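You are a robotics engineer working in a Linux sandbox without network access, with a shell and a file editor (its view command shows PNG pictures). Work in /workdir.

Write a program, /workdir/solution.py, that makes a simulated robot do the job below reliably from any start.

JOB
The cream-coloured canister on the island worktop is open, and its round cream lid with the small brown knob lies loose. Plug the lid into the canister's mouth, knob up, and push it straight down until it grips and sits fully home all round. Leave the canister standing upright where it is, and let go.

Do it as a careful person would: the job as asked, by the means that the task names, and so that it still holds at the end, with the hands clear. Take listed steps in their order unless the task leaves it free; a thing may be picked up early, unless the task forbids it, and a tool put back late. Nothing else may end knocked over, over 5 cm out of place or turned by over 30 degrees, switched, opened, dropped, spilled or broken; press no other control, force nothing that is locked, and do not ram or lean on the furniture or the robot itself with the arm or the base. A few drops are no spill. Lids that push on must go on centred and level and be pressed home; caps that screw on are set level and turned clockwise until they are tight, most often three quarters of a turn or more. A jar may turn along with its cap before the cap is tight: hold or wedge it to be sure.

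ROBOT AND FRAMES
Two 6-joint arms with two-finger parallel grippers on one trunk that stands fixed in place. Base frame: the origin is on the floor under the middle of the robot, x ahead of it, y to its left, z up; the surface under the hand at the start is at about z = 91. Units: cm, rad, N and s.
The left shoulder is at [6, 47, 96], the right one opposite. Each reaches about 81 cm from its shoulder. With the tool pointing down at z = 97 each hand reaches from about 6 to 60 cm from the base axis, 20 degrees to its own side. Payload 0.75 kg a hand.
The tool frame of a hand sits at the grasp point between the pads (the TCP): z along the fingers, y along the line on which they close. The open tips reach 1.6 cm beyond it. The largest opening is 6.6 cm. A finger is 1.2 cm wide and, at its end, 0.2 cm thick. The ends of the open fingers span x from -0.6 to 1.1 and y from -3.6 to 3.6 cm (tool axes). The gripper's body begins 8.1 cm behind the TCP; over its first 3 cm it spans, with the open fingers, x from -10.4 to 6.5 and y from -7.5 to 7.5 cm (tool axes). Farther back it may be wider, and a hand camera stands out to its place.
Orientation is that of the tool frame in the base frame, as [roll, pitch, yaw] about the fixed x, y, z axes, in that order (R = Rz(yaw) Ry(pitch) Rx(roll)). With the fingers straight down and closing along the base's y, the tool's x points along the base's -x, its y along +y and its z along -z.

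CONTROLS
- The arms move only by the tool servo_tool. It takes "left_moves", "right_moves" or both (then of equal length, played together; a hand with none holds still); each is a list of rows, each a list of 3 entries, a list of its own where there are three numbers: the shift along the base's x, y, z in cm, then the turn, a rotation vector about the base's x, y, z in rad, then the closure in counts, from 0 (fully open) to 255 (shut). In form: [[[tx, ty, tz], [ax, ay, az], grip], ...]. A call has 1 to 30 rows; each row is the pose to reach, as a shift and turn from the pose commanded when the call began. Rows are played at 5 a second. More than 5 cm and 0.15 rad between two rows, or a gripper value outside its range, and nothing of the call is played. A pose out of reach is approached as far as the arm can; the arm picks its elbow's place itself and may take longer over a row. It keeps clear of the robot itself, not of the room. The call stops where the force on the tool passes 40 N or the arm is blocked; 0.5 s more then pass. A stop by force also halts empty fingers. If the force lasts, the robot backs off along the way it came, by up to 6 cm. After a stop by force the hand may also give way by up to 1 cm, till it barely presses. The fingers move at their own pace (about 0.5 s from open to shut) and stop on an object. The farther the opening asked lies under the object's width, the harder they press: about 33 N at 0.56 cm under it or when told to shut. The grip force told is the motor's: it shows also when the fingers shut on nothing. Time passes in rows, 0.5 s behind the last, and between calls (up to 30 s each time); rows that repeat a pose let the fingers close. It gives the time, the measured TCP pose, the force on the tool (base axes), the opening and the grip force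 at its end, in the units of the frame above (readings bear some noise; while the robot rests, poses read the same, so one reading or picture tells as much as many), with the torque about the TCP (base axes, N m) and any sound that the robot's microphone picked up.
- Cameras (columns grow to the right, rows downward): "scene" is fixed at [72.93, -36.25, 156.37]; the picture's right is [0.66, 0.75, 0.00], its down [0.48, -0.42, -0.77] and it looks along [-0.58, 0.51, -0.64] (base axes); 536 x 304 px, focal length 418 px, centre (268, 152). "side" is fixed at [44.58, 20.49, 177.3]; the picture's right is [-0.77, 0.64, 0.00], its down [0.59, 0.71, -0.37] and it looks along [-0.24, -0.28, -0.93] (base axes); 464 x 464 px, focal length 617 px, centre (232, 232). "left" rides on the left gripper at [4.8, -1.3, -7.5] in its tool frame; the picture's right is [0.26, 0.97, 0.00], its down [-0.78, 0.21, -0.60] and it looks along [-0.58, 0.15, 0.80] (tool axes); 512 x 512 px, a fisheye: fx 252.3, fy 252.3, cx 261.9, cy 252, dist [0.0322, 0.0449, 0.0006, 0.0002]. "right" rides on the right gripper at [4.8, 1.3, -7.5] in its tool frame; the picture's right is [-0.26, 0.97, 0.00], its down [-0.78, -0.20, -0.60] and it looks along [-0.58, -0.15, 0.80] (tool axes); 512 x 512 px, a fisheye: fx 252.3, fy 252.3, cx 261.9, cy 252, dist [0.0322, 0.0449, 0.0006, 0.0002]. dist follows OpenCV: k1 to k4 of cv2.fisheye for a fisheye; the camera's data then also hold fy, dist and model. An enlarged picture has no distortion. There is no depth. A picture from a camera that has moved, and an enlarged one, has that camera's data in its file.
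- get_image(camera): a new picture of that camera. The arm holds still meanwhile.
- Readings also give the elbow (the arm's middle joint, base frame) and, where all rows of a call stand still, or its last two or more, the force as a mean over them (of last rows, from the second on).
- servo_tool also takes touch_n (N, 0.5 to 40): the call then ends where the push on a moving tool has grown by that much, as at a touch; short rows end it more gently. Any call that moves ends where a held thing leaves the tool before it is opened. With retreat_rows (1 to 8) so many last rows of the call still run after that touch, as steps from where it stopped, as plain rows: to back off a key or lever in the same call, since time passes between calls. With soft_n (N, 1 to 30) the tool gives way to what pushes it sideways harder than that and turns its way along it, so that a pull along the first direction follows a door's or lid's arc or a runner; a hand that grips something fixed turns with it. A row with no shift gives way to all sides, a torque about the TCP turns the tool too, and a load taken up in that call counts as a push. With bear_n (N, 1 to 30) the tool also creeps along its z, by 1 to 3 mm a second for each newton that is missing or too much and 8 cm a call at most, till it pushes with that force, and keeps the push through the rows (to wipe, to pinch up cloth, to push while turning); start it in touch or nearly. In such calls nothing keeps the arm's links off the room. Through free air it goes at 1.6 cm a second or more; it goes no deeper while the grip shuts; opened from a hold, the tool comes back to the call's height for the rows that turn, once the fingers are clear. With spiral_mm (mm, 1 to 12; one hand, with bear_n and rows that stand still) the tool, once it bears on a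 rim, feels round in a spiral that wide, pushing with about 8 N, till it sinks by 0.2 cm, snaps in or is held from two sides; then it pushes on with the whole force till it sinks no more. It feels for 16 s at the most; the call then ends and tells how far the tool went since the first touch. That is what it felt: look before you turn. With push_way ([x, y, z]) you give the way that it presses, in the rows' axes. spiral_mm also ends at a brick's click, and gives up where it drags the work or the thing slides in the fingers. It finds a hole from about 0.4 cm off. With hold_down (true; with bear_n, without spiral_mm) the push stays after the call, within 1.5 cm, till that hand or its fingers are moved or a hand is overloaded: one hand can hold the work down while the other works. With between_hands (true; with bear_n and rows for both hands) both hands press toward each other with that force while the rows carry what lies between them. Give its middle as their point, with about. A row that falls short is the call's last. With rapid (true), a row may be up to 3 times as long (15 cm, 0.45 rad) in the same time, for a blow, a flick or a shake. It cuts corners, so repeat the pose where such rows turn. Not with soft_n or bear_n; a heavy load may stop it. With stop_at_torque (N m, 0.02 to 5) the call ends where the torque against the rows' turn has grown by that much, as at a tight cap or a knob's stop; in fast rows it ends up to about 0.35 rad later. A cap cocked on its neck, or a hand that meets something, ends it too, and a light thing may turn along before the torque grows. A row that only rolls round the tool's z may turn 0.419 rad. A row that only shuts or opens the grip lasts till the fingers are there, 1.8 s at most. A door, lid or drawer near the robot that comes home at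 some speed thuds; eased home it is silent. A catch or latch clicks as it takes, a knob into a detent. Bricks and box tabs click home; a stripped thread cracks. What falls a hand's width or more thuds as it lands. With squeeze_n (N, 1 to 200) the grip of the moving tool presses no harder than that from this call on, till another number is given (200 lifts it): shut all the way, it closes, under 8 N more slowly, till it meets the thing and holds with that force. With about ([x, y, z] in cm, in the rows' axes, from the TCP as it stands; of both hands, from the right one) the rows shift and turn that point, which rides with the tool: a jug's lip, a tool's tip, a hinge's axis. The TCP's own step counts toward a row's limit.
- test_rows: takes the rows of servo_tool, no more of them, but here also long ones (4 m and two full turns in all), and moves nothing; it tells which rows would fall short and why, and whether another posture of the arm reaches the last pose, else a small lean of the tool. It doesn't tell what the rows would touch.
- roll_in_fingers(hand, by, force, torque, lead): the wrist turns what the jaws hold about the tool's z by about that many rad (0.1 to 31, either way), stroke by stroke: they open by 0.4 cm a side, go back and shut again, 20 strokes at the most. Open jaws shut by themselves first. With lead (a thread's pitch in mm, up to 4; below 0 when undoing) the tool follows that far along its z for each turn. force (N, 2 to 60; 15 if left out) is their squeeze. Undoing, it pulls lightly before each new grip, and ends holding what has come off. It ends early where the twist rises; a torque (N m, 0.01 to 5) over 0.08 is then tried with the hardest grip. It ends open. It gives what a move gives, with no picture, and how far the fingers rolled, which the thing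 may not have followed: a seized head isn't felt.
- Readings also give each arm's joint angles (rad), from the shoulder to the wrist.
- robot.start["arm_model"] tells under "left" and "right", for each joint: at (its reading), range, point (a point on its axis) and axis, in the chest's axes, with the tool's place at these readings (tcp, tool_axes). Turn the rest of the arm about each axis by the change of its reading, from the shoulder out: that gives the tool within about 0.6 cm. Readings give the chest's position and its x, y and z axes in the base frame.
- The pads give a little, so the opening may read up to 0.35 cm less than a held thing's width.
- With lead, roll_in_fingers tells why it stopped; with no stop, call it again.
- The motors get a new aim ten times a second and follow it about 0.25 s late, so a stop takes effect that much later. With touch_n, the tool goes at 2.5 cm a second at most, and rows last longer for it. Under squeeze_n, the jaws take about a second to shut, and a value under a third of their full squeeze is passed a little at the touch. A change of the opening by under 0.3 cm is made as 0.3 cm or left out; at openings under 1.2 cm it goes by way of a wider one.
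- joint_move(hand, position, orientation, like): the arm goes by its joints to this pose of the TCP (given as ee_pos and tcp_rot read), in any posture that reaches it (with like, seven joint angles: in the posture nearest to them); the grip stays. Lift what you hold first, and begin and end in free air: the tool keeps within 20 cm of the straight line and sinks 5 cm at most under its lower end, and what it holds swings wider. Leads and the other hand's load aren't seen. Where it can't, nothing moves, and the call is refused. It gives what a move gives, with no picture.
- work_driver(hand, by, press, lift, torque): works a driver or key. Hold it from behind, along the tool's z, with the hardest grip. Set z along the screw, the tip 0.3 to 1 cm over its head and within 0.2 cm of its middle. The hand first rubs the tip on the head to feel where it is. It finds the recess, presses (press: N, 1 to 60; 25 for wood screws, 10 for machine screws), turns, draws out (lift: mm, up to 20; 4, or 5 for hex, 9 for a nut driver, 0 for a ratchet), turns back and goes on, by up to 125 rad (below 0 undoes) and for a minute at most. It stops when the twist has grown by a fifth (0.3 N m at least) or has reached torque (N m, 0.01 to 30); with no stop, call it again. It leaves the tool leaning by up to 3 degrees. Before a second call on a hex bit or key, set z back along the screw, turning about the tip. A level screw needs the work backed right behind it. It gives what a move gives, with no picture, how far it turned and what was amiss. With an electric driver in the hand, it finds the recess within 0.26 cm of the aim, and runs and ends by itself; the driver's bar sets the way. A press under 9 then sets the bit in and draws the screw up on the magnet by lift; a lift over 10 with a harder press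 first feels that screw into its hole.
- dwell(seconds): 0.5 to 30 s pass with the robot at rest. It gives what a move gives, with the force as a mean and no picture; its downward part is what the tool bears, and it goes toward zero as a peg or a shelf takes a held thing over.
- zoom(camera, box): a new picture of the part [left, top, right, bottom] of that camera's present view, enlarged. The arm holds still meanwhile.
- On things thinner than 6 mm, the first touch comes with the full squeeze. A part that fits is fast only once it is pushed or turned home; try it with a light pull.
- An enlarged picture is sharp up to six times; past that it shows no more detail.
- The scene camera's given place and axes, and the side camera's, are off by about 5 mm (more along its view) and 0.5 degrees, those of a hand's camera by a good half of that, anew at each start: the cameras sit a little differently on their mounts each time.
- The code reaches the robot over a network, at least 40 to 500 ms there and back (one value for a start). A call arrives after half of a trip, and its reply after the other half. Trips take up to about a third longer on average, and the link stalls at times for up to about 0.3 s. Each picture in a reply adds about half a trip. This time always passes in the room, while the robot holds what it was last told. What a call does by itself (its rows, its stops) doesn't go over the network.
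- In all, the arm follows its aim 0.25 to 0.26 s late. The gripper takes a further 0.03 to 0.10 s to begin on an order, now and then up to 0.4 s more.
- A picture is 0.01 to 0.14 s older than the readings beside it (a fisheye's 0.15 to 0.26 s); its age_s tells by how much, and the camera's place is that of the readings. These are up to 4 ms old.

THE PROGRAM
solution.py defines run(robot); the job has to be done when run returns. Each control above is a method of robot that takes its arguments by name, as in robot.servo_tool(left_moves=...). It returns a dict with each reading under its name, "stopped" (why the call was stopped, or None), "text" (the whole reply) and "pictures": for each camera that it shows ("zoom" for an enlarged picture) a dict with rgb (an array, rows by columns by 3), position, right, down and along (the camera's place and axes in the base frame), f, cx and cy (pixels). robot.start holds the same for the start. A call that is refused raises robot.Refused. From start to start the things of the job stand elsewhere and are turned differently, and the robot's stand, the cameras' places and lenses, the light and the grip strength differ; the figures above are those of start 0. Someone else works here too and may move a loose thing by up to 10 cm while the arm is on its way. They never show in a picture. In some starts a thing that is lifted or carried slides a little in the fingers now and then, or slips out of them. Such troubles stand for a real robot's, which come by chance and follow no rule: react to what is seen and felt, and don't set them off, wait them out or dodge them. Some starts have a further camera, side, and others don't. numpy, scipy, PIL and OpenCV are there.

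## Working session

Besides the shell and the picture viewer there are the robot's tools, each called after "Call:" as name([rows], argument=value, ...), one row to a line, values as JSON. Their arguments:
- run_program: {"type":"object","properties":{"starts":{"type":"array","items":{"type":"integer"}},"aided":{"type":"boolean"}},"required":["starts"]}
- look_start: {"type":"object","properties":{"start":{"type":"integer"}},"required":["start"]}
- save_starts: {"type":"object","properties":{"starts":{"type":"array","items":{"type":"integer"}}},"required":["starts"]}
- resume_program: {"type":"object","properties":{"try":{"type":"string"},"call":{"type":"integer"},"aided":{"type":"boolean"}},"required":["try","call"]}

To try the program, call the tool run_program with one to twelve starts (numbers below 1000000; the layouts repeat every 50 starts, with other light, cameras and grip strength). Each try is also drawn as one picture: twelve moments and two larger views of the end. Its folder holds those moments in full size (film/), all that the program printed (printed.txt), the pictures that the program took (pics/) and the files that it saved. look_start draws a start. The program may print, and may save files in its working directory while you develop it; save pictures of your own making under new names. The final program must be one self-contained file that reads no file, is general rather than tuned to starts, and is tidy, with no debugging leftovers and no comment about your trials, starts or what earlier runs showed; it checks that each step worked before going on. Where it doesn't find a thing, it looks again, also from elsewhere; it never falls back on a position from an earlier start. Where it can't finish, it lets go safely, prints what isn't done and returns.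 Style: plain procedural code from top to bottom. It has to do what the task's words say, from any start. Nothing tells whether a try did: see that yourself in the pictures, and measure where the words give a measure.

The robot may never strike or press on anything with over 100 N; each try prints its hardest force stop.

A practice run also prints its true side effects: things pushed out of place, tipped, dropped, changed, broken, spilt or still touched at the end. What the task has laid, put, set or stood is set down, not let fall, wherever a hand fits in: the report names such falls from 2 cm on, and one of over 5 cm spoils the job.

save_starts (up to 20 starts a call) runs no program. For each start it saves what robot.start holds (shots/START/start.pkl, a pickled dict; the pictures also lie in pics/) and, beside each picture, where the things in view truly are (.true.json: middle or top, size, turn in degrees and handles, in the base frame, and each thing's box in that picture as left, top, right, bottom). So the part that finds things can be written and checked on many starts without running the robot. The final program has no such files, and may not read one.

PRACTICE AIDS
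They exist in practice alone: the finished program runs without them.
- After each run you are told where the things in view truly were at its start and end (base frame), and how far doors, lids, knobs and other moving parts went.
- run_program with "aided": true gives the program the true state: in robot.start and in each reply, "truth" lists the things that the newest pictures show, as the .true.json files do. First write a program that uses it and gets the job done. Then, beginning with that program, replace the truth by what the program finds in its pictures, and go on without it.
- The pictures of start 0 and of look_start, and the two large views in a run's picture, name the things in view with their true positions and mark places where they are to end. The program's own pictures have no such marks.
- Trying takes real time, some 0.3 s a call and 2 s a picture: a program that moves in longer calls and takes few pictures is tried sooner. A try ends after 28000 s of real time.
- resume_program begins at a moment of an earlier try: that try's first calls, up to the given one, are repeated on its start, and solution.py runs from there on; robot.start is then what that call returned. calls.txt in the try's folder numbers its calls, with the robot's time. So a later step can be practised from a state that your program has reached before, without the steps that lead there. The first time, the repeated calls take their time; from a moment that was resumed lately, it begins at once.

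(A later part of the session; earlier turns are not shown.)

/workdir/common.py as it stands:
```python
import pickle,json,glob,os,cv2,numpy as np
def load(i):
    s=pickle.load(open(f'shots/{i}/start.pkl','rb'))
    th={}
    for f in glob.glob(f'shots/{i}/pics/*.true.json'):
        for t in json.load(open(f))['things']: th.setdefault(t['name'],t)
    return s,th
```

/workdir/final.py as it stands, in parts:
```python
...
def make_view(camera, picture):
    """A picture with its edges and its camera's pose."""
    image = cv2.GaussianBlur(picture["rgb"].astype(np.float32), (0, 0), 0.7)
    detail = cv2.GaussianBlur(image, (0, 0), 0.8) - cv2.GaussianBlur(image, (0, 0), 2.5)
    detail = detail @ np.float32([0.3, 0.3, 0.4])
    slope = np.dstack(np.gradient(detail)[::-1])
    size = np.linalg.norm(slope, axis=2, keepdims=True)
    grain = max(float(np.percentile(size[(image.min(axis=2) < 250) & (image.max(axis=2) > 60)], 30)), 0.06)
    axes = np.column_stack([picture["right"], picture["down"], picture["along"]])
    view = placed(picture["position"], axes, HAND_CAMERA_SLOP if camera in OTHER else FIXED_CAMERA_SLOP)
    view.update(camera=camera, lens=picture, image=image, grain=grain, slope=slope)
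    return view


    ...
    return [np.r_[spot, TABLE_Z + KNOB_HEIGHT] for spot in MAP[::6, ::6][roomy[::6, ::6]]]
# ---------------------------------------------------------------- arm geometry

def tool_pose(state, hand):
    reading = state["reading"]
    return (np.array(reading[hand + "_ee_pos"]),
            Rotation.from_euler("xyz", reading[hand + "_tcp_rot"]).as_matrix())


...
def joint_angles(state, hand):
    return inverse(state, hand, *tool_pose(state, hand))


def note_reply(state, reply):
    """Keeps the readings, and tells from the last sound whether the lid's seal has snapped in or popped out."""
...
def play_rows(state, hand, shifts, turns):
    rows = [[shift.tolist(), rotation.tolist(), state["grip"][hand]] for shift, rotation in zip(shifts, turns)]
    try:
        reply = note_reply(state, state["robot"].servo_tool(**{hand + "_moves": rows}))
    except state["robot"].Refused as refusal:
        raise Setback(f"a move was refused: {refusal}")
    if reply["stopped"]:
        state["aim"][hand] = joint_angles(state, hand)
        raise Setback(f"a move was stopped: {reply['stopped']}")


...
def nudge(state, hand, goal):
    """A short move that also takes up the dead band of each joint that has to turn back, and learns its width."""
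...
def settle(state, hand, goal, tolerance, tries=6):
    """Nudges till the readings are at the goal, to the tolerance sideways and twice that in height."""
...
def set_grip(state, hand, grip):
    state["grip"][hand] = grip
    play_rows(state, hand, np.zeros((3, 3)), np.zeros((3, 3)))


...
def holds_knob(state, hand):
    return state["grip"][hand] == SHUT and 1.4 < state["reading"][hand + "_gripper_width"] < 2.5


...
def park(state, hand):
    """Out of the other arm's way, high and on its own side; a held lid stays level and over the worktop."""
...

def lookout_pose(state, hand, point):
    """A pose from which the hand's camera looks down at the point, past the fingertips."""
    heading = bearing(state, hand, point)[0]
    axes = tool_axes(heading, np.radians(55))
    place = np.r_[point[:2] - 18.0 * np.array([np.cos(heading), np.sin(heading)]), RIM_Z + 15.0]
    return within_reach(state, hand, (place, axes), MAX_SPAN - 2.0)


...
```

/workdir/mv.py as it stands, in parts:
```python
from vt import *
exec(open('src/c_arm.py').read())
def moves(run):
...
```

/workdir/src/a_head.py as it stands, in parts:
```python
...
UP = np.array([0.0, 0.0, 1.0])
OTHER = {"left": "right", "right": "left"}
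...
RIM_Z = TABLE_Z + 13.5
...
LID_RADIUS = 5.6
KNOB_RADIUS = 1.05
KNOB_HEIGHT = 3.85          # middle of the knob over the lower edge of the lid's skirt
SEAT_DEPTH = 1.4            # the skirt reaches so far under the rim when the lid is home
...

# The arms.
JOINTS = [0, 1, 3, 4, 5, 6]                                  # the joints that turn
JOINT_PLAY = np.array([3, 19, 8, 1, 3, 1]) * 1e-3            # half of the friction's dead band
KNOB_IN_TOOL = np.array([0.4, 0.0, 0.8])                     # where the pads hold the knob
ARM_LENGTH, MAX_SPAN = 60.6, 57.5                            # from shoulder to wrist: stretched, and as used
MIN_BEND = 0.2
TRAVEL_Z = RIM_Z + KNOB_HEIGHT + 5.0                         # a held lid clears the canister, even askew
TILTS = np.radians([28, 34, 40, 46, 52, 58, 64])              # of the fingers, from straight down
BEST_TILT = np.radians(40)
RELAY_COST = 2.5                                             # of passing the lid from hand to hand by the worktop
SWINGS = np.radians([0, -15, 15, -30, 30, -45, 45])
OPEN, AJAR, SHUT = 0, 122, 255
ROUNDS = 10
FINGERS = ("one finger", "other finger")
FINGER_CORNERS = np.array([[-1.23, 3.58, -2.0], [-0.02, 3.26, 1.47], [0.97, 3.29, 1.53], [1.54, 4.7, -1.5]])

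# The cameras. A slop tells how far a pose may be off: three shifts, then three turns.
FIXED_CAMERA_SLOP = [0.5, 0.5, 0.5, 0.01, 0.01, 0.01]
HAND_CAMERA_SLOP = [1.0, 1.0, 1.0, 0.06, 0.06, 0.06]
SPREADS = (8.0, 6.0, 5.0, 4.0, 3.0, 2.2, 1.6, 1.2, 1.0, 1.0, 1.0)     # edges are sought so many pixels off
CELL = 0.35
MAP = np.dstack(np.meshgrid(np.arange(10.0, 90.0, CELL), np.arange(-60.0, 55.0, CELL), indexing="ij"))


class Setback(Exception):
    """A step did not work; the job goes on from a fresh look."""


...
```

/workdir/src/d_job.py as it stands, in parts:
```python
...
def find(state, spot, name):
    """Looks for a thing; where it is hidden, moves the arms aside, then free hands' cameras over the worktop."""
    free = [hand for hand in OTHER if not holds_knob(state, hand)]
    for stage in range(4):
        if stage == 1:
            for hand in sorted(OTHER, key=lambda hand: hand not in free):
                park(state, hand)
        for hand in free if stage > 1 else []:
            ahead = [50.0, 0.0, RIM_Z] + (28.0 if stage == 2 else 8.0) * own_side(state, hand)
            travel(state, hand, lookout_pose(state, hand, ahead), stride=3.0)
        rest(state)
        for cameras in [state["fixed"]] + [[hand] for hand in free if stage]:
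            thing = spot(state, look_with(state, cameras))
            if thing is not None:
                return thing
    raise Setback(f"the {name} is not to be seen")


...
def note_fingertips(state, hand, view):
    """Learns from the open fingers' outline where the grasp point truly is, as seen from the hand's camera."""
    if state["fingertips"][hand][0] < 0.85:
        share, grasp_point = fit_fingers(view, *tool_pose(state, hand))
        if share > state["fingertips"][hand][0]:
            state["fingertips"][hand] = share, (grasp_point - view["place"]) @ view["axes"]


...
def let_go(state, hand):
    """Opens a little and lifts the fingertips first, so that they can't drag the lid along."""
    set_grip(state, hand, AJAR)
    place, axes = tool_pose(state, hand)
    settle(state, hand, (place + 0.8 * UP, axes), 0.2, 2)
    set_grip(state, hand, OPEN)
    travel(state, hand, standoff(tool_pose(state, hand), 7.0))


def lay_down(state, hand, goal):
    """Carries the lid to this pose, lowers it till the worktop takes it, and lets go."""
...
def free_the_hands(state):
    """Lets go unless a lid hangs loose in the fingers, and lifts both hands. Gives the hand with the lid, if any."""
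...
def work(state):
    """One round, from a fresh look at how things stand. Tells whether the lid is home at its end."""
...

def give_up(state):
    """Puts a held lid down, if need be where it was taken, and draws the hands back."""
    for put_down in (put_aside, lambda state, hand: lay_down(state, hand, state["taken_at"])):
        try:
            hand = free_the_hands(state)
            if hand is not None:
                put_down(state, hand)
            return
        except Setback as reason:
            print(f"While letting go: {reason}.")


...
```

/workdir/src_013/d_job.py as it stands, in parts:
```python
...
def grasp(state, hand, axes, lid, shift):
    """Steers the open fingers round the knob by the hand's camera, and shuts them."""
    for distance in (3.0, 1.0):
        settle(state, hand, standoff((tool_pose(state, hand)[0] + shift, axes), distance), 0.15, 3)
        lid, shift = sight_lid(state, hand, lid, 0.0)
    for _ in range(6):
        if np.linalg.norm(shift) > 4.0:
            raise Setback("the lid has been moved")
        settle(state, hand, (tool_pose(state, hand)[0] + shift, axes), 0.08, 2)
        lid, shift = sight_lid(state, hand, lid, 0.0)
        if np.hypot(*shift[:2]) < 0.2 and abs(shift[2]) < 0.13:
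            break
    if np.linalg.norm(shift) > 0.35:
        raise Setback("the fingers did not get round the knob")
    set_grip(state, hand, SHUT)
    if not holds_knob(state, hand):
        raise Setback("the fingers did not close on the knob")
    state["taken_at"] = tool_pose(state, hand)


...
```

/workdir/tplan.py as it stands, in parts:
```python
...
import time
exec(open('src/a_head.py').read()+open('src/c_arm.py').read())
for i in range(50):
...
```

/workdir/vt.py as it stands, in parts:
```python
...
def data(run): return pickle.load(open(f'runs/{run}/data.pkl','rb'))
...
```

```bash
cd /workdir && python3 - <<'E'
p='src/d_job.py'; s=open(p).read()
s=s.replace('''    raise Setback(f"the {name} is not to be seen")
''','''    state["vain_searches"] += 1
    raise Setback(f"the {name} is not to be seen")
''')
a=s.index('def give_up(state):')
s=s[:a]+'''def put_back(state, hand):
    lay_down(state, hand, state["taken_at"])


def give_up(state):
    """Puts a held lid down, if need be where it was taken, and draws the hands back."""
    for put_down in (put_aside, put_back):
        try:
            hand = free_the_hands(state)
            if hand is not None:
                put_down(state, hand)
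            park_both(state)
            return
        except (Setback, state["robot"].Refused) as reason:
            print(f"While letting go: {reason}.")


def run(robot):
    state = {"robot": robot, "reading": robot.start, "model": robot.start["arm_model"],
             "chest": np.array(robot.start["chest position"]),
             "fixed": [camera for camera in robot.start["pictures"] if camera not in OTHER],
             "grip": dict.fromkeys(OTHER, OPEN), "play": dict.fromkeys(OTHER, JOINT_PLAY), "aim": {},
             "fingertips": dict.fromkeys(OTHER, (-1.0, None)),
             "taken_at": None, "attempts": 0, "vain_searches": 0, "pressing": False, "seated": False}
    for hand in OTHER:
        state["aim"][hand] = joint_angles(state, hand)
        note_fingertips(state, hand, make_view(hand, robot.start["pictures"][hand]))
    for _ in range(ROUNDS):
        try:
            if work(state):
                park_both(state)
                print("The lid is home on the canister.")
                return
        except (Setback, robot.Refused) as reason:
            print(f"Setback: {reason}.")
        if state["vain_searches"] == VAIN_SEARCHES:
            break
    give_up(state)
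    print("Not done: the lid is not seen to be home on the canister.")
'''
s=s.replace('''            for hand in sorted(OTHER, key=lambda hand: hand not in free):
                park(state, hand)
''','''            park_both(state)
''')
open(p,'w').write(s)

p='src/c_arm.py'; s=open(p).read()
s=s.replace('''    try:
        reply = note_reply(state, state["robot"].servo_tool(**{hand + "_moves": rows}))
    except state["robot"].Refused as refusal:
        raise Setback(f"a move was refused: {refusal}")
''','''    reply = note_reply(state, state["robot"].servo_tool(**{hand + "_moves": rows}))
''')
s=s.replace('''def lookout_pose(state''','''def park_both(state):
    """Parks the hands; one that holds the lid goes last."""
    for hand in sorted(OTHER, key=lambda hand: holds_knob(state, hand)):
        park(state, hand)


def lookout_pose(state''')
s=s.replace('# ---------------------------------------------------------------- arm geometry','\n\n# ---------------------------------------------------------------- arm geometry',1) if s.startswith('# ---') else s
open(p,'w').write(s)

p='src/b_fit.py'; s=open(p).read()
s=s.replace('''    grain = max(float(np.percentile(size[(image.min(axis=2) < 250) & (image.max(axis=2) > 60)], 30)), 0.06)
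''','''    well_lit = (image.min(axis=2) < 250) & (image.max(axis=2) > 60)
    grain = max(float(np.percentile(size[well_lit], 30)) if well_lit.any() else 0.0, 0.06)
''')
open(p,'w').write(s)

p='src/a_head.py'; s=open(p).read()
a=s.index('# The arms.'); b=s.index('class Setback')
s=s[:a]+'''# The arms.
JOINTS = [0, 1, 3, 4, 5, 6]                          # the joints that turn
JOINT_PLAY = np.array([3, 19, 8, 1, 3, 1]) * 1e-3    # half of the friction's dead band
KNOB_IN_TOOL = np.array([0.4, 0.0, 0.8])             # where the pads hold the knob
ARM_LENGTH, MAX_SPAN = 60.6, 57.5                    # from shoulder to wrist: stretched, and as used
MIN_BEND = 0.2                                       # of the wrist
TRAVEL_Z = RIM_Z + KNOB_HEIGHT + 5.0                 # a held lid clears the canister, even askew
TILTS = np.radians([28, 34, 40, 46, 52, 58, 64])     # of the fingers, from straight down
BEST_TILT = np.radians(40)
SWINGS = np.radians([0, -15, 15, -30, 30, -45, 45])  # of the fingers, from straight out of the shoulder
RELAY_COST = 2.5                                     # of passing the lid from hand to hand by way of the worktop
OPEN, AJAR, SHUT = 0, 122, 255
FINGERS = ("one finger", "other finger")
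FINGER_CORNERS = np.array([[-1.23, 3.58, -2.0], [-0.02, 3.26, 1.47], [0.97, 3.29, 1.53], [1.54, 4.7, -1.5]])

# The cameras. A slop tells how far a pose may be off: three shifts, then three turns.
FIXED_CAMERA_SLOP = [0.5, 0.5, 0.5, 0.01, 0.01, 0.01]
HAND_CAMERA_SLOP = [1.0, 1.0, 1.0, 0.06, 0.06, 0.06]
SPREADS = (8.0, 6.0, 5.0, 4.0, 3.0, 2.2, 1.6, 1.2, 1.0, 1.0, 1.0)    # edges are sought so many pixels off
CELL = 0.35                                                          # of the map on which things are sought
MAP = np.dstack(np.meshgrid(np.arange(10.0, 90.0, CELL), np.arange(-60.0, 55.0, CELL), indexing="ij"))

# The job is given up after so many rounds, or after so many searches that found nothing.
ROUNDS, VAIN_SEARCHES = 14, 3


'''+s[b:]
s=s.rstrip('\n')+'\n'
open(p,'w').write(s)
E
sh build.sh; python3 - <<'E'
import ast,re
src=open('/workdir/final.py').read();t=ast.parse(src)
defs=set()
for n in t.body:
    if isinstance(n,(ast.FunctionDef,ast.ClassDef)): defs.add(n.name)
    elif isinstance(n,ast.Assign):
        for x in ast.walk(n.targets[0]):
            if isinstance(x,ast.Name): defs.add(x.id)
used=[x.id for x in ast.walk(t) if isinstance(x,ast.Name) and isinstance(x.ctx,ast.Load)]
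print('unused',[d for d in defs if d not in used])
for f in t.body:
    if isinstance(f,ast.FunctionDef):
        ld={x.id for x in ast.walk(f) if isinstance(x,ast.Name) and isinstance(x.ctx,ast.Load)}
        st={x.id for x in ast.walk(f) if isinstance(x,ast.Name) and isinstance(x.ctx,ast.Store)}|{a.arg for a in f.args.args}
        if st-ld-{'_'}: print(f.name,st-ld-{'_'})
print([i+1 for i,l in enumerate(src.split('\n')) if len(l)>120], [m.start() for m in re.finditer('\n\n\n\n',src)])
print([(src[:m.start()].count('\n')) for m in re.finditer(r'[^\n]\n\n?# -----',src)])
E
grep -h HEARD runs/01[4-8]_*/log.txt | cut -d'|' -f1 | cut -d' ' -f2- | sort | uniq -c; grep -L side runs/01[4-8]_*/log.txt | wc -l
python3 - <<'E'
import pickle,glob,numpy as np
n=0
for f in sorted(glob.glob('/workdir/runs/01[4-8]_start*/data.pkl')):
    M=pickle.load(open(f,'rb'))['mov'];n+=1
    k=next(i for i,m in enumerate(M) if m['by']=='set_grip')
    L=np.array([m['truth']['lid']['centre'] for m in M[:k] if 'lid' in m['truth']]);C=np.array([m['truth']['canister']['centre'] for m in M])
    if np.ptp(L,axis=0).max()>0.3 or np.ptp(C,axis=0).max()>0.3: print(f,np.ptp(L,axis=0),np.ptp(C,axis=0))
print(n)
E
```

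```text
1145 final.py
unused ['KNOB_RADIUS', 'run']
[] []
[65]
      3 HEARD pop 
      1 HEARD pop  ft 
     13 HEARD snap 
     46 HEARD snap  ft 
1
/workdir/runs/014_start15/data.pkl [0. 0. 0.] [0.3 0.2 0.1]
/workdir/runs/014_start9/data.pkl [0. 0. 0.] [0.3 0.2 0.1]
/workdir/runs/016_start224/data.pkl [0. 0. 0.] [0.3 0.2 0.1]
/workdir/runs/016_start228/data.pkl [0. 0. 0.] [0.6 0.7 0.5]
/workdir/runs/018_start239/data.pkl [0. 0. 0.] [0.3 0.5 0.1]
60
```

```bash
cd /workdir && grep -L side runs/01[4-8]_*/log.txt; grep -l "HEARD snap  |\|HEARD snap |" runs/01[4-8]_*/log.txt | cut -c1-8 | sort | uniq -c; python3 - <<'E'
from common import load
print([i for i in range(50) if 'side' not in load(i)[0]['pictures']])
import pickle,numpy as np
M=pickle.load(open('runs/016_start228/data.pkl','rb'))['mov']
for m in M[-16:]: print(round(m['t']),m['by'],m['ctx'][-2],m['shift'].round(1),m['after']['ee_pos'],m['after']['ft_force'],m['after']['gripper_width'],m['truth']['canister']['centre'],m['truth']['canister']['tilt'],m['truth']['lid']['centre'],m['heard'])
E
```

```text
runs/014_start30/log.txt
     11 runs/014
[30]
72 nudge settle [-0.1  0.   1. ] [39.55, -2.65, 112.68] [1.1, 0.6, -8.8] 1.97 [39.8, -3.0, 97.7] 0 [39.8, -3.0, 109.7] None
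73 nudge settle [-0.   0.1 -0.7] [39.51, -2.53, 112.37] [15.0, -20.6, 7.5] 1.97 [39.8, -3.0, 97.7] 0 [39.7, -2.9, 109.4] None
77 nudge lower_onto_rim [ 0.1 -0.1 -1.3] [39.44, -2.56, 111.16] [12.9, -20.3, 6.6] 1.97 [39.8, -3.0, 97.7] 0 [39.7, -2.9, 108.2] None
82 nudge lower_onto_rim [ 0.5 -0.4 -2.9] [39.48, -2.6, 110.42] [2.0, -3.8, 6.9] 1.97 [39.8, -3.0, 97.7] 0 [39.7, -3.0, 107.4] None
86 nudge settle [ 0.1 -0.1  0.2] [39.53, -2.56, 110.31] [-11.4, 16.6, -9.6] 1.97 [39.8, -3.0, 97.7] 0 [39.7, -2.9, 107.3] None
87 nudge settle [ 0.1 -0.1  0. ] [39.6, -2.66, 110.37] [-11.3, 16.4, -9.8] 1.97 [39.8, -3.0, 97.7] 0 [39.8, -3.0, 107.4] None
91 nudge lower_onto_rim [-0.4  0.6  1.5] [39.62, -2.62, 109.85] [11.8, -19.4, 5.3] 1.97 [39.8, -3.0, 97.7] 0 [39.8, -3.0, 106.9] None
95 nudge lower_onto_rim [ 0.  -0.  -0.5] [39.58, -2.6, 109.5] [13.0, -20.3, 5.8] 1.97 [39.8, -3.0, 97.7] 0 [39.8, -3.0, 106.5] None
99 nudge lower_onto_rim [ 0.3 -0.4 -2.8] [39.56, -2.58, 108.57] [4.5, -6.4, 6.2] 1.97 [39.8, -3.0, 97.8] 0 [39.8, -2.9, 105.6] None
104 press_home g [ 0.   0.  -0.5] [39.64, -2.65, 108.24] [5.7, -9.8, 12.3] 1.97 [39.8, -3.0, 97.8] 0 [39.8, -3.0, 105.3] snap
105 press_home g [-0.1  0.1 -0.5] [39.66, -2.63, 108.23] [7.7, -10.5, 14.9] 1.97 [39.8, -3.0, 97.8] 0 [39.8, -3.0, 105.3] None
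106 set_grip g [0. 0. 0.] [39.59, -2.56, 108.04] [0.3, 0.3, 3.8] 2.88 [39.8, -3.0, 97.7] 0 [39.8, -3.0, 105.3] None
108 nudge settle [-0.   0.   0.8] [39.48, -2.32, 108.19] [-9.0, 15.0, -7.9] 2.88 [39.8, -3.0, 97.7] 0 [39.8, -3.0, 105.3] None
109 nudge settle [ 0.3 -0.5 -0.5] [39.67, -2.62, 108.09] [-9.6, 15.6, -2.5] 2.88 [39.8, -3.0, 97.7] 0 [39.8, -3.0, 105.3] None
110 set_grip g [0. 0. 0.] [40.01, -2.68, 108.52] [-2.1, 5.8, 3.2] 6.55 [39.3, -3.4, 98.2] 5 [38.8, -3.9, 105.7] None
112 travel let_go [-3.1  4.   6.6] [37.43, 0.35, 113.12] [11.4, -16.4, 4.4] 6.57 [39.9, -2.7, 97.7] 0 [39.9, -2.7, 105.3] None
```

```bash
cd /workdir && cat > t20.py <<'E'
import pickle,numpy as np,glob,sys
for r in sys.argv[1:]:
  for f in sorted(glob.glob(f'runs/{r}_start*/data.pkl')):
    M=pickle.load(open(f,'rb'))['mov']
    idx=[i for i,m in enumerate(M) if m['by']=='press_home']
    if not idx: continue
    i=idx[-1];p0=np.array(M[i]['after']['ee_pos']);o=''
    for m in M[i+1:i+6]:
        if 'let_go' not in m['ctx']: break
        c=m['truth'].get('canister',{})
        o+=f" |{m['by'][:3]} {' '.join('%.1f'%x for x in m['shift']) if m['by']=='nudge' else ''}>{' '.join('%.1f'%x for x in np.array(m['after']['ee_pos'])-p0) if m['by']!='travel' else ''}"+(f" T{c['tilt']}" if c.get('tilt') else '')+(' '+m['heard'] if m['heard'] else '')
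    print(f[5:-9].replace('_start',' '),M[i]['hand'][0],'Fz%.0f'%M[i]['after']['ft_force'][2],o)
E
python3 t20.py 016 017 018
```

```text
016 217 r Fz16  |set >-0.0 0.0 0.0 |nud -0.1 -0.1 1.7>-0.1 -0.2 -0.1 |nud 0.2 0.2 1.0>0.1 0.1 0.8 |set >0.1 0.1 0.8 |tra >
016 219 r Fz16  |set >0.0 -0.1 -0.2 |nud -0.2 -0.1 1.8>-0.1 -0.3 -0.1 |nud 0.1 0.2 0.8>-0.2 -0.2 0.2 |set >-0.2 -0.1 0.3 |tra >
016 220 r Fz15  |set >-0.1 -0.0 -0.3 |nud -0.3 -0.1 2.2>-0.3 -0.3 -0.2 |nud 0.2 0.3 0.7>-0.1 0.0 0.1 |set >-0.1 -0.0 0.2 |tra >
016 222 r Fz15  |set >-0.0 -0.0 0.0 |nud -0.1 -0.1 2.4>-0.2 -0.2 -0.1 |nud 0.2 0.2 0.9>-0.1 -0.0 0.6 |set >-0.1 -0.0 0.7 |tra >
016 224 r Fz16  |set >0.1 -0.2 0.0 |nud -0.2 -0.1 2.5>-0.2 -0.3 0.0 |nud 0.4 0.0 0.8>-0.0 -0.2 0.6 pop |set >0.2 -0.3 0.8 snap |tra >
016 225 r Fz14  |set >-0.2 0.2 -0.0 |nud -0.2 -0.2 2.3>-0.4 -0.0 -0.0 |nud -0.1 0.5 0.8>-0.2 0.2 0.6 |set >-0.2 0.3 0.8 |tra >
016 226 r Fz10  |set >0.1 0.1 0.4 |nud 0.1 0.1 1.3>-0.1 0.0 1.2 |nud 0.1 -0.1 -0.6>-0.0 0.1 1.1 |set >-0.0 0.1 1.0 |tra >
016 228 l Fz15  |set >-0.1 0.1 -0.2 |nud -0.0 0.0 0.8>-0.2 0.3 -0.0 |nud 0.3 -0.5 -0.5>0.0 0.0 -0.1 |set >0.4 -0.1 0.3 T5 |tra >
016 229 r Fz14  |set >-0.1 0.1 -0.2 |nud -0.2 -0.1 2.1>-0.3 -0.2 -0.1 |nud 0.3 0.3 0.9>-0.0 0.1 0.6 |set >0.0 0.1 0.6 |tra >
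016 231 r Fz17  |set >-0.0 0.1 0.0 |nud 0.1 0.0 1.3>-0.1 -0.1 0.0 |nud -0.4 -0.1 3.7>-0.1 0.1 1.1 |set >-0.1 0.2 1.4 |tra >
016 232 r Fz16  |set >-0.1 0.1 -0.1 |nud -0.2 -0.2 2.2>-0.4 0.0 -0.1 |nud 0.5 -0.0 0.9>-0.1 -0.1 0.3 |set >-0.1 -0.0 0.5 |tra >
016 233 r Fz15  |set >-0.1 -0.1 -0.3 |nud -0.2 -0.1 2.2>-0.4 -0.2 -0.3 |nud 0.7 0.3 -1.8>-0.1 -0.1 -0.3 |set >-0.0 -0.1 -0.5 |tra >
017 235 r Fz15  |set >-0.2 0.2 0.1 T1 |nud -0.2 -0.1 1.9>-0.2 -0.1 0.1 |nud -0.1 0.4 0.8>-0.3 0.2 0.4 |set >-0.3 0.3 0.5 |tra >
017 236 r Fz19  |set >0.2 -0.4 0.1 |nud -0.2 -0.1 2.0>-0.0 -0.5 0.1 T1 |nud 0.3 -0.2 0.7>-0.1 -0.4 0.3 |set >-0.1 -0.5 0.5 |tra >
017 237 r Fz13  |set >0.0 0.0 0.0 |nud -0.2 -0.1 2.2>-0.2 -0.2 -0.2 |nud 0.2 0.3 1.1>0.1 0.1 0.8 |set >0.1 0.2 1.1 |tra >
017 238 r Fz13  |set >-0.0 0.0 0.0 |nud 0.1 0.0 1.1>-0.3 -0.1 -0.1 |nud 0.4 0.2 1.0>0.1 0.0 0.8 |set >0.1 0.0 0.8 |tra >
017 239 r Fz16  |set >-0.0 0.0 0.0 |nud -0.1 -0.1 2.3>-0.2 -0.1 -0.1 |nud 0.1 0.2 0.9>-0.2 0.1 0.2 |set >-0.2 0.2 0.6 |tra >
017 240 r Fz14  |set >-0.1 0.0 -0.3 |nud -0.2 -0.1 2.1>-0.3 -0.1 -0.3 |nud 0.1 0.3 0.8>-0.3 0.1 0.2 |set >-0.3 0.1 0.2 |tra >
017 241 r Fz13  |set >-0.1 0.0 -0.4 |nud -0.3 -0.1 2.2>-0.3 0.0 -0.3 |nud 0.3 0.0 0.9>-0.1 0.1 0.2 |set >0.1 -0.1 0.3 |tra >
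017 242 r Fz17  |set >0.1 -0.2 -0.2 |nud -0.1 -0.1 1.8>-0.2 -0.3 -0.2 |nud 0.3 0.1 0.8>-0.1 -0.2 0.2 |set >-0.0 -0.2 0.4 |tra >
017 245 r Fz11  |set >-0.0 0.0 0.0 |nud 0.1 0.1 1.1>-0.1 -0.0 0.2 |nud 0.1 0.1 0.6>-0.1 0.1 0.6 |set >-0.1 0.1 0.6 |tra >
017 246 r Fz15  |set >0.0 -0.0 0.0 |nud -0.1 -0.1 2.3>-0.3 -0.1 -0.2 |nud 0.4 0.1 1.1>0.0 -0.0 0.6 |set >0.0 0.0 0.6 |tra >
017 247 r Fz17  |set >-0.1 -0.0 -0.2 |nud -0.1 -0.1 1.8>-0.2 -0.2 -0.2 |nud 0.3 0.1 0.9>-0.1 -0.0 0.1 |set >-0.0 -0.1 0.2 |tra >
017 248 r Fz17  |set >-0.0 -0.0 -0.3 |nud -0.1 -0.1 1.5>-0.2 -0.2 -0.3 |nud 0.2 0.1 0.8>-0.2 -0.2 -0.1 |set >-0.1 -0.1 0.1 |tra >
018 235 r Fz16  |set >-0.2 0.2 -0.1 |nud -0.2 -0.1 1.7>-0.4 0.1 0.0 T1 |nud 0.2 0.2 0.8>-0.3 -0.1 0.2 |set >-0.1 0.0 0.3 |tra >
018 236 r Fz19  |set >-0.0 -0.1 -0.3 |nud -0.2 -0.1 1.9>-0.3 -0.0 -0.2 T1 |nud 0.4 -0.2 0.7>-0.1 -0.1 0.2 |set >-0.1 -0.2 0.2 |tra >
018 237 r Fz16  |set >0.0 0.0 0.0 |nud 0.1 0.1 1.1>-0.2 -0.1 -0.0 |nud 0.0 -0.1 2.3>-0.1 0.1 0.7 |set >-0.1 0.1 0.7 |tra >
018 239 r Fz16  |set >-0.2 0.1 -0.1 |nud -0.0 0.0 0.8>-0.3 0.0 -0.1 |nud -0.0 -0.0 1.7>-0.2 0.0 0.4 |set >-0.2 0.0 0.5 |tra >
018 240 r Fz15  |set >0.0 -0.1 -0.3 |nud -0.2 -0.1 2.0>-0.2 -0.2 -0.2 |nud 0.2 0.1 0.8>-0.1 -0.1 0.2 |set >-0.1 -0.1 0.3 |tra >
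018 241 r Fz14  |set >-0.0 0.1 -0.2 |nud -0.3 -0.1 2.2>-0.3 0.0 -0.1 |nud 0.3 0.1 0.9>-0.3 0.2 0.2 |set >-0.1 0.2 0.5 |tra >
018 242 r Fz17  |set >0.1 -0.1 -0.2 |nud -0.2 -0.2 1.9>-0.1 -0.2 -0.2 T1 |nud 0.2 0.0 0.8>-0.2 -0.2 -0.0 |set >-0.2 -0.1 0.2 |tra >
018 247 r Fz16  |set >-0.1 0.0 -0.4 |nud -0.1 -0.1 1.4>-0.2 -0.0 -0.4 |nud 0.1 -0.0 0.8>-0.1 -0.1 -0.3 |set >-0.1 -0.2 -0.2 |tra >
```

```bash
cd /workdir && python3 - <<'E'
p='src/d_job.py'; s=open(p).read()
s=s.replace('''    settle(state, hand, (place + 0.8 * UP, axes), 0.2, 2)
    set_grip(state, hand, OPEN)
''','''    for _ in range(6):
        nudge(state, hand, (place + UP, axes))
        if tool_pose(state, hand)[0][2] > place[2] + 0.6:
            break
    set_grip(state, hand, OPEN)
''')
open(p,'w').write(s)
p='src/a_head.py'; s=open(p).read()
s=s.replace('KNOB_RADIUS = 1.05\n','')
open(p,'w').write(s)
p='src/b_fit.py'; s=open(p).read()
s='\n\n'+s.lstrip('\n')
open(p,'w').write(s)
E
cat > src/z_noside.py <<'E'


_run3 = run
def run(robot):
    robot.start['pictures'].pop('side', None)
    _run3(robot)
E
sh build.sh; cat src/z_noside.py >> solution.py; python3 -m py_compile solution.py; sed -n 56,72p final.py
```

```text
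1148 final.py
def turn(vector):
    return Rotation.from_rotvec(vector).as_matrix()


def turn_between(start, goal):
    return Rotation.from_matrix(goal @ start.T).as_rotvec()


def unit(vectors):
    return vectors / (np.linalg.norm(vectors, axis=-1, keepdims=True) + 1e-12)


# ---------------------------------------------------------------- pictures

def make_view(camera, picture):
    """A picture with its edges and its camera's pose."""
    image = cv2.GaussianBlur(picture["rgb"].astype(np.float32), (0, 0), 0.7)
```

Call:
run_program(starts=[249,250,255,271,280,252,256,261,278,283,294,268], aided=true)

```text
start 249: the program ran to its end; ended at 118 s after 114 calls; force stops 0; side effects: none; picture: runs/019_start249/film.png
truly, at the start (base frame, cm): canister middle [52.4, -25.7, 97.7], turned 115.0 degrees; wooden tray middle [49.8, 74.5, 94.1], turned -90.0 degrees
truly, at the end (base frame, cm): canister middle [52.4, -25.7, 97.7], turned 116.0 degrees; lid middle [52.4, -25.7, 105.3], turned 157.0 degrees
truly, parts that move: kitchen scale tare button slides from 0 (shut) to 2 (open) mm: -0 at the start, -0 to -0 on the way, -0 at the end
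Setback: a move was stopped: stopped in row 7 (right hand): the held thing left the tool; the commanded pose is now the measured one.
The lid is home on the canister.

start 250: the program ran to its end; ended at 91 s after 92 calls; force stops 0; side effects: none; picture: runs/019_start250/film.png
truly, at the start (base frame, cm): canister middle [41.3, -8.8, 97.7], turned -125.0 degrees; lid middle [40.0, 12.0, 93.2], turned 180.0 degrees; candied orange slice middle [65.0, -6.1, 97.1], turned 80.0 degrees; candied orange slice middle [66.0, -10.3, 96.3], turned -53.0 degrees; candied orange slice middle [66.2, -5.5, 96.4], turned 18.0 degrees
truly, at the end (base frame, cm): canister middle [41.3, -8.8, 97.7], turned -125.0 degrees; lid middle [41.3, -8.8, 105.3], turned -162.0 degrees; kitchen scale tare button middle [58.9, 49.0, 92.9], slid to -0.0 (shut 0.0, open 0.2)
truly, parts that move: kitchen scale tare button slides from 0 (shut) to 2 (open) mm: -0 at the start, -0 to -0 on the way, -0 at the end
The lid is home on the canister.

start 255: the program ran to its end; ended at 150 s after 166 calls; force stops 0; side effects: none; picture: runs/019_start255/film.png
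truly, at the start (base frame, cm): canister middle [42.0, -27.1, 97.7], turned 93.0 degrees; wooden tray middle [49.8, 74.5, 94.1], turned -90.0 degrees
truly, at the end (base frame, cm): canister middle [42.0, -27.1, 97.7], turned 92.0 degrees; lid middle [42.0, -27.1, 105.3], turned 163.0 degrees; kitchen scale tare button middle [68.9, 44.0, 92.9], slid to -0.0 (shut 0.0, open 0.2)
truly, parts that move: kitchen scale tare button slides from 0 (shut) to 2 (open) mm: -0 at the start, -0 to -0 on the way, -0 at the end
Setback: a move was stopped: stopped in row 9 (right hand): the held thing left the tool; the commanded pose is now the measured one.
Setback: a move was stopped: stopped in row 6 (right hand): the held thing left the tool; the commanded pose is now the measured one.
The lid is home on the canister.

start 271: the program ran to its end; ended at 99 s after 92 calls; force stops 0; side effects: none; picture: runs/019_start271/film.png
truly, at the start (base frame, cm): canister middle [53.8, -6.5, 97.7], turned -22.0 degrees; lid middle [45.0, 12.0, 93.2], turned 180.0 degrees; pinch bowl middle [50.0, -90.8, 93.1], turned -180.0 degrees
truly, at the end (base frame, cm): canister middle [53.8, -6.5, 97.7], turned -22.0 degrees; lid middle [53.8, -6.5, 105.3], turned 163.0 degrees
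The lid is home on the canister.

start 280: the program ran to its end; ended at 118 s after 88 calls; force stops 0; side effects: none; picture: runs/019_start280/film.png
truly, at the start (base frame, cm): canister middle [39.4, -9.6, 97.7], turned 47.0 degrees; lid middle [45.0, 7.0, 93.2], turned 180.0 degrees
truly, at the end (base frame, cm): canister middle [39.2, -9.7, 97.7], turned 48.0 degrees; lid middle [39.2, -9.7, 105.3], turned -165.0 degrees; kitchen scale tare button middle [63.9, 44.0, 92.9], slid to -0.0 (shut 0.0, open 0.2); wooden tray middle [44.8, 74.5, 94.1], turned -90.0 degrees
truly, parts that move: kitchen scale tare button slides from 0 (shut) to 2 (open) mm: -0 at the start, -0 to -0 on the way, -0 at the end
The lid is home on the canister.

start 252: the program ran to its end; ended at 96 s after 83 calls; force stops 0; side effects: none; picture: runs/019_start252/film.png
truly, at the start (base frame, cm): canister middle [44.9, -9.7, 97.7], turned 106.0 degrees; lid middle [55.0, 17.0, 93.2], turned 180.0 degrees
truly, at the end (base frame, cm): canister middle [45.0, -9.6, 97.7], turned 106.0 degrees; lid middle [45.0, -9.6, 105.3], turned -174.0 degrees
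truly, parts that move: kitchen scale tare button slides from 0 (shut) to 2 (open) mm: -0 at the start, -0 to -0 on the way, -0 at the end
The lid is home on the canister.

start 256: the program ran to its end; ended at 122 s after 100 calls; force stops 0; side effects: none; picture: runs/019_start256/film.png
truly, at the start (base frame, cm): canister middle [39.3, -4.0, 97.7], turned 145.0 degrees; lid middle [50.0, 12.0, 93.2], turned 180.0 degrees
truly, at the end (base frame, cm): canister middle [39.3, -4.0, 97.7], turned 145.0 degrees; lid middle [39.3, -4.0, 105.2], turned 176.0 degrees
truly, parts that move: kitchen scale tare button slides from 0 (shut) to 2 (open) mm: -0 at the start, -0 to -0 on the way, -0 at the end
The lid is home on the canister.

start 261: the program ran to its end; ended at 162 s after 146 calls; force stops 0; side effects: none; picture: runs/019_start261/film.png
truly, at the start (base frame, cm): canister middle [38.1, -14.6, 97.7], turned -1.0 degrees; lid middle [50.0, 12.0, 93.2], turned 180.0 degrees; wooden tray middle [49.8, 79.5, 94.1], turned -90.0 degrees
truly, at the end (base frame, cm): canister middle [38.1, -14.6, 97.7], turned -1.0 degrees; lid middle [38.1, -14.6, 105.3], turned -169.0 degrees
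truly, parts that move: kitchen scale tare button slides from 0 (shut) to 2 (open) mm: -0 at the start, -0 to -0 on the way, -0 at the end
The lid is home on the canister.

start 278: the program ran to its end; ended at 841 s after 832 calls; force stops 0; side effects: none; picture: runs/019_start278/film.png
truly, at the start (base frame, cm): canister middle [39.8, -3.0, 97.7], turned 112.0 degrees; lid middle [45.0, 12.0, 93.2], turned 180.0 degrees
truly, at the end (base frame, cm): canister middle [39.6, -3.4, 97.7], turned 113.0 degrees; lid middle [44.7, 12.9, 93.2], turned 125.0 degrees; kitchen scale tare button middle [63.9, 49.0, 92.9], slid to -0.0 (shut 0.0, open 0.2)
truly, parts that move: kitchen scale tare button slides from 0 (shut) to 2 (open) mm: -0 at the start, -0 to -0 on the way, -0 at the end
Setback: the lid and the canister are not where they should be.
Setback: the lid and the canister are not where they should be.
Setback: the lid and the canister are not where they should be.
Setback: the lid and the canister are not where they should be.
Setback: the lid and the canister are not where they should be.
Setback: the lid and the canister are not where they should be.
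Setback: the lid and the canister are not where they should be.
Setback: the lid and the canister are not where they should be.
Setback: the lid and the canister are not where they should be.
Setback: the lid and the canister are not where they should be.
Not done: the lid is not seen to be home on the canister.

start 283: the program ran to its end; ended at 107 s after 99 calls; force stops 0; side effects: none; picture: runs/019_start283/film.png
truly, at the start (base frame, cm): canister middle [59.3, -18.2, 97.7], turned -68.0 degrees; wooden tray middle [49.8, 79.5, 94.1], turned -90.0 degrees
truly, at the end (base frame, cm): canister middle [59.3, -18.2, 97.7], turned -68.0 degrees; lid middle [59.3, -18.1, 105.2], turned 152.0 degrees
truly, parts that move: kitchen scale tare button slides from 0 (shut) to 2 (open) mm: -0 at the start, -0 to -0 on the way, -0 at the end
The lid is home on the canister.

start 294: the program ran to its end; ended at 100 s after 112 calls; force stops 0; side effects: none; picture: runs/019_start294/film.png
truly, at the start (base frame, cm): canister middle [41.2, 3.4, 97.7], turned -99.0 degrees; lid middle [50.0, 17.0, 93.2], turned 180.0 degrees
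truly, at the end (base frame, cm): canister middle [41.4, 3.4, 97.7], turned -99.0 degrees; lid middle [41.4, 3.4, 105.3], turned 163.0 degrees
The lid is home on the canister.

start 268: the program ran to its end; ended at 613 s after 470 calls; force stops 0; side effects: none; picture: runs/019_start268/film.png
truly, at the start (base frame, cm): canister middle [47.4, -9.3, 97.7], turned -140.0 degrees; lid middle [55.0, 7.0, 93.2], turned 180.0 degrees
truly, at the end (base frame, cm): canister middle [47.4, -9.3, 97.7], turned -140.0 degrees
Setback: the hand's camera does not show the lid.
Setback: the hand's camera does not show the lid.
Setback: the hand's camera does not show the lid.
Setback: the hand's camera does not show the lid.
Setback: the hand's camera does not show the lid.
Setback: the hand's camera does not show the lid.
Setback: the hand's camera does not show the lid.
Setback: the hand's camera does not show the lid.
Setback: the hand's camera does not show the lid.
Setback: the hand's camera does not show the lid.
Setback: the hand's camera does not show the lid.
Setback: the hand's camera does not show the lid.
Setback: the hand's camera does not show the lid.
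Not done: the lid is not seen to be home on the canister.
```

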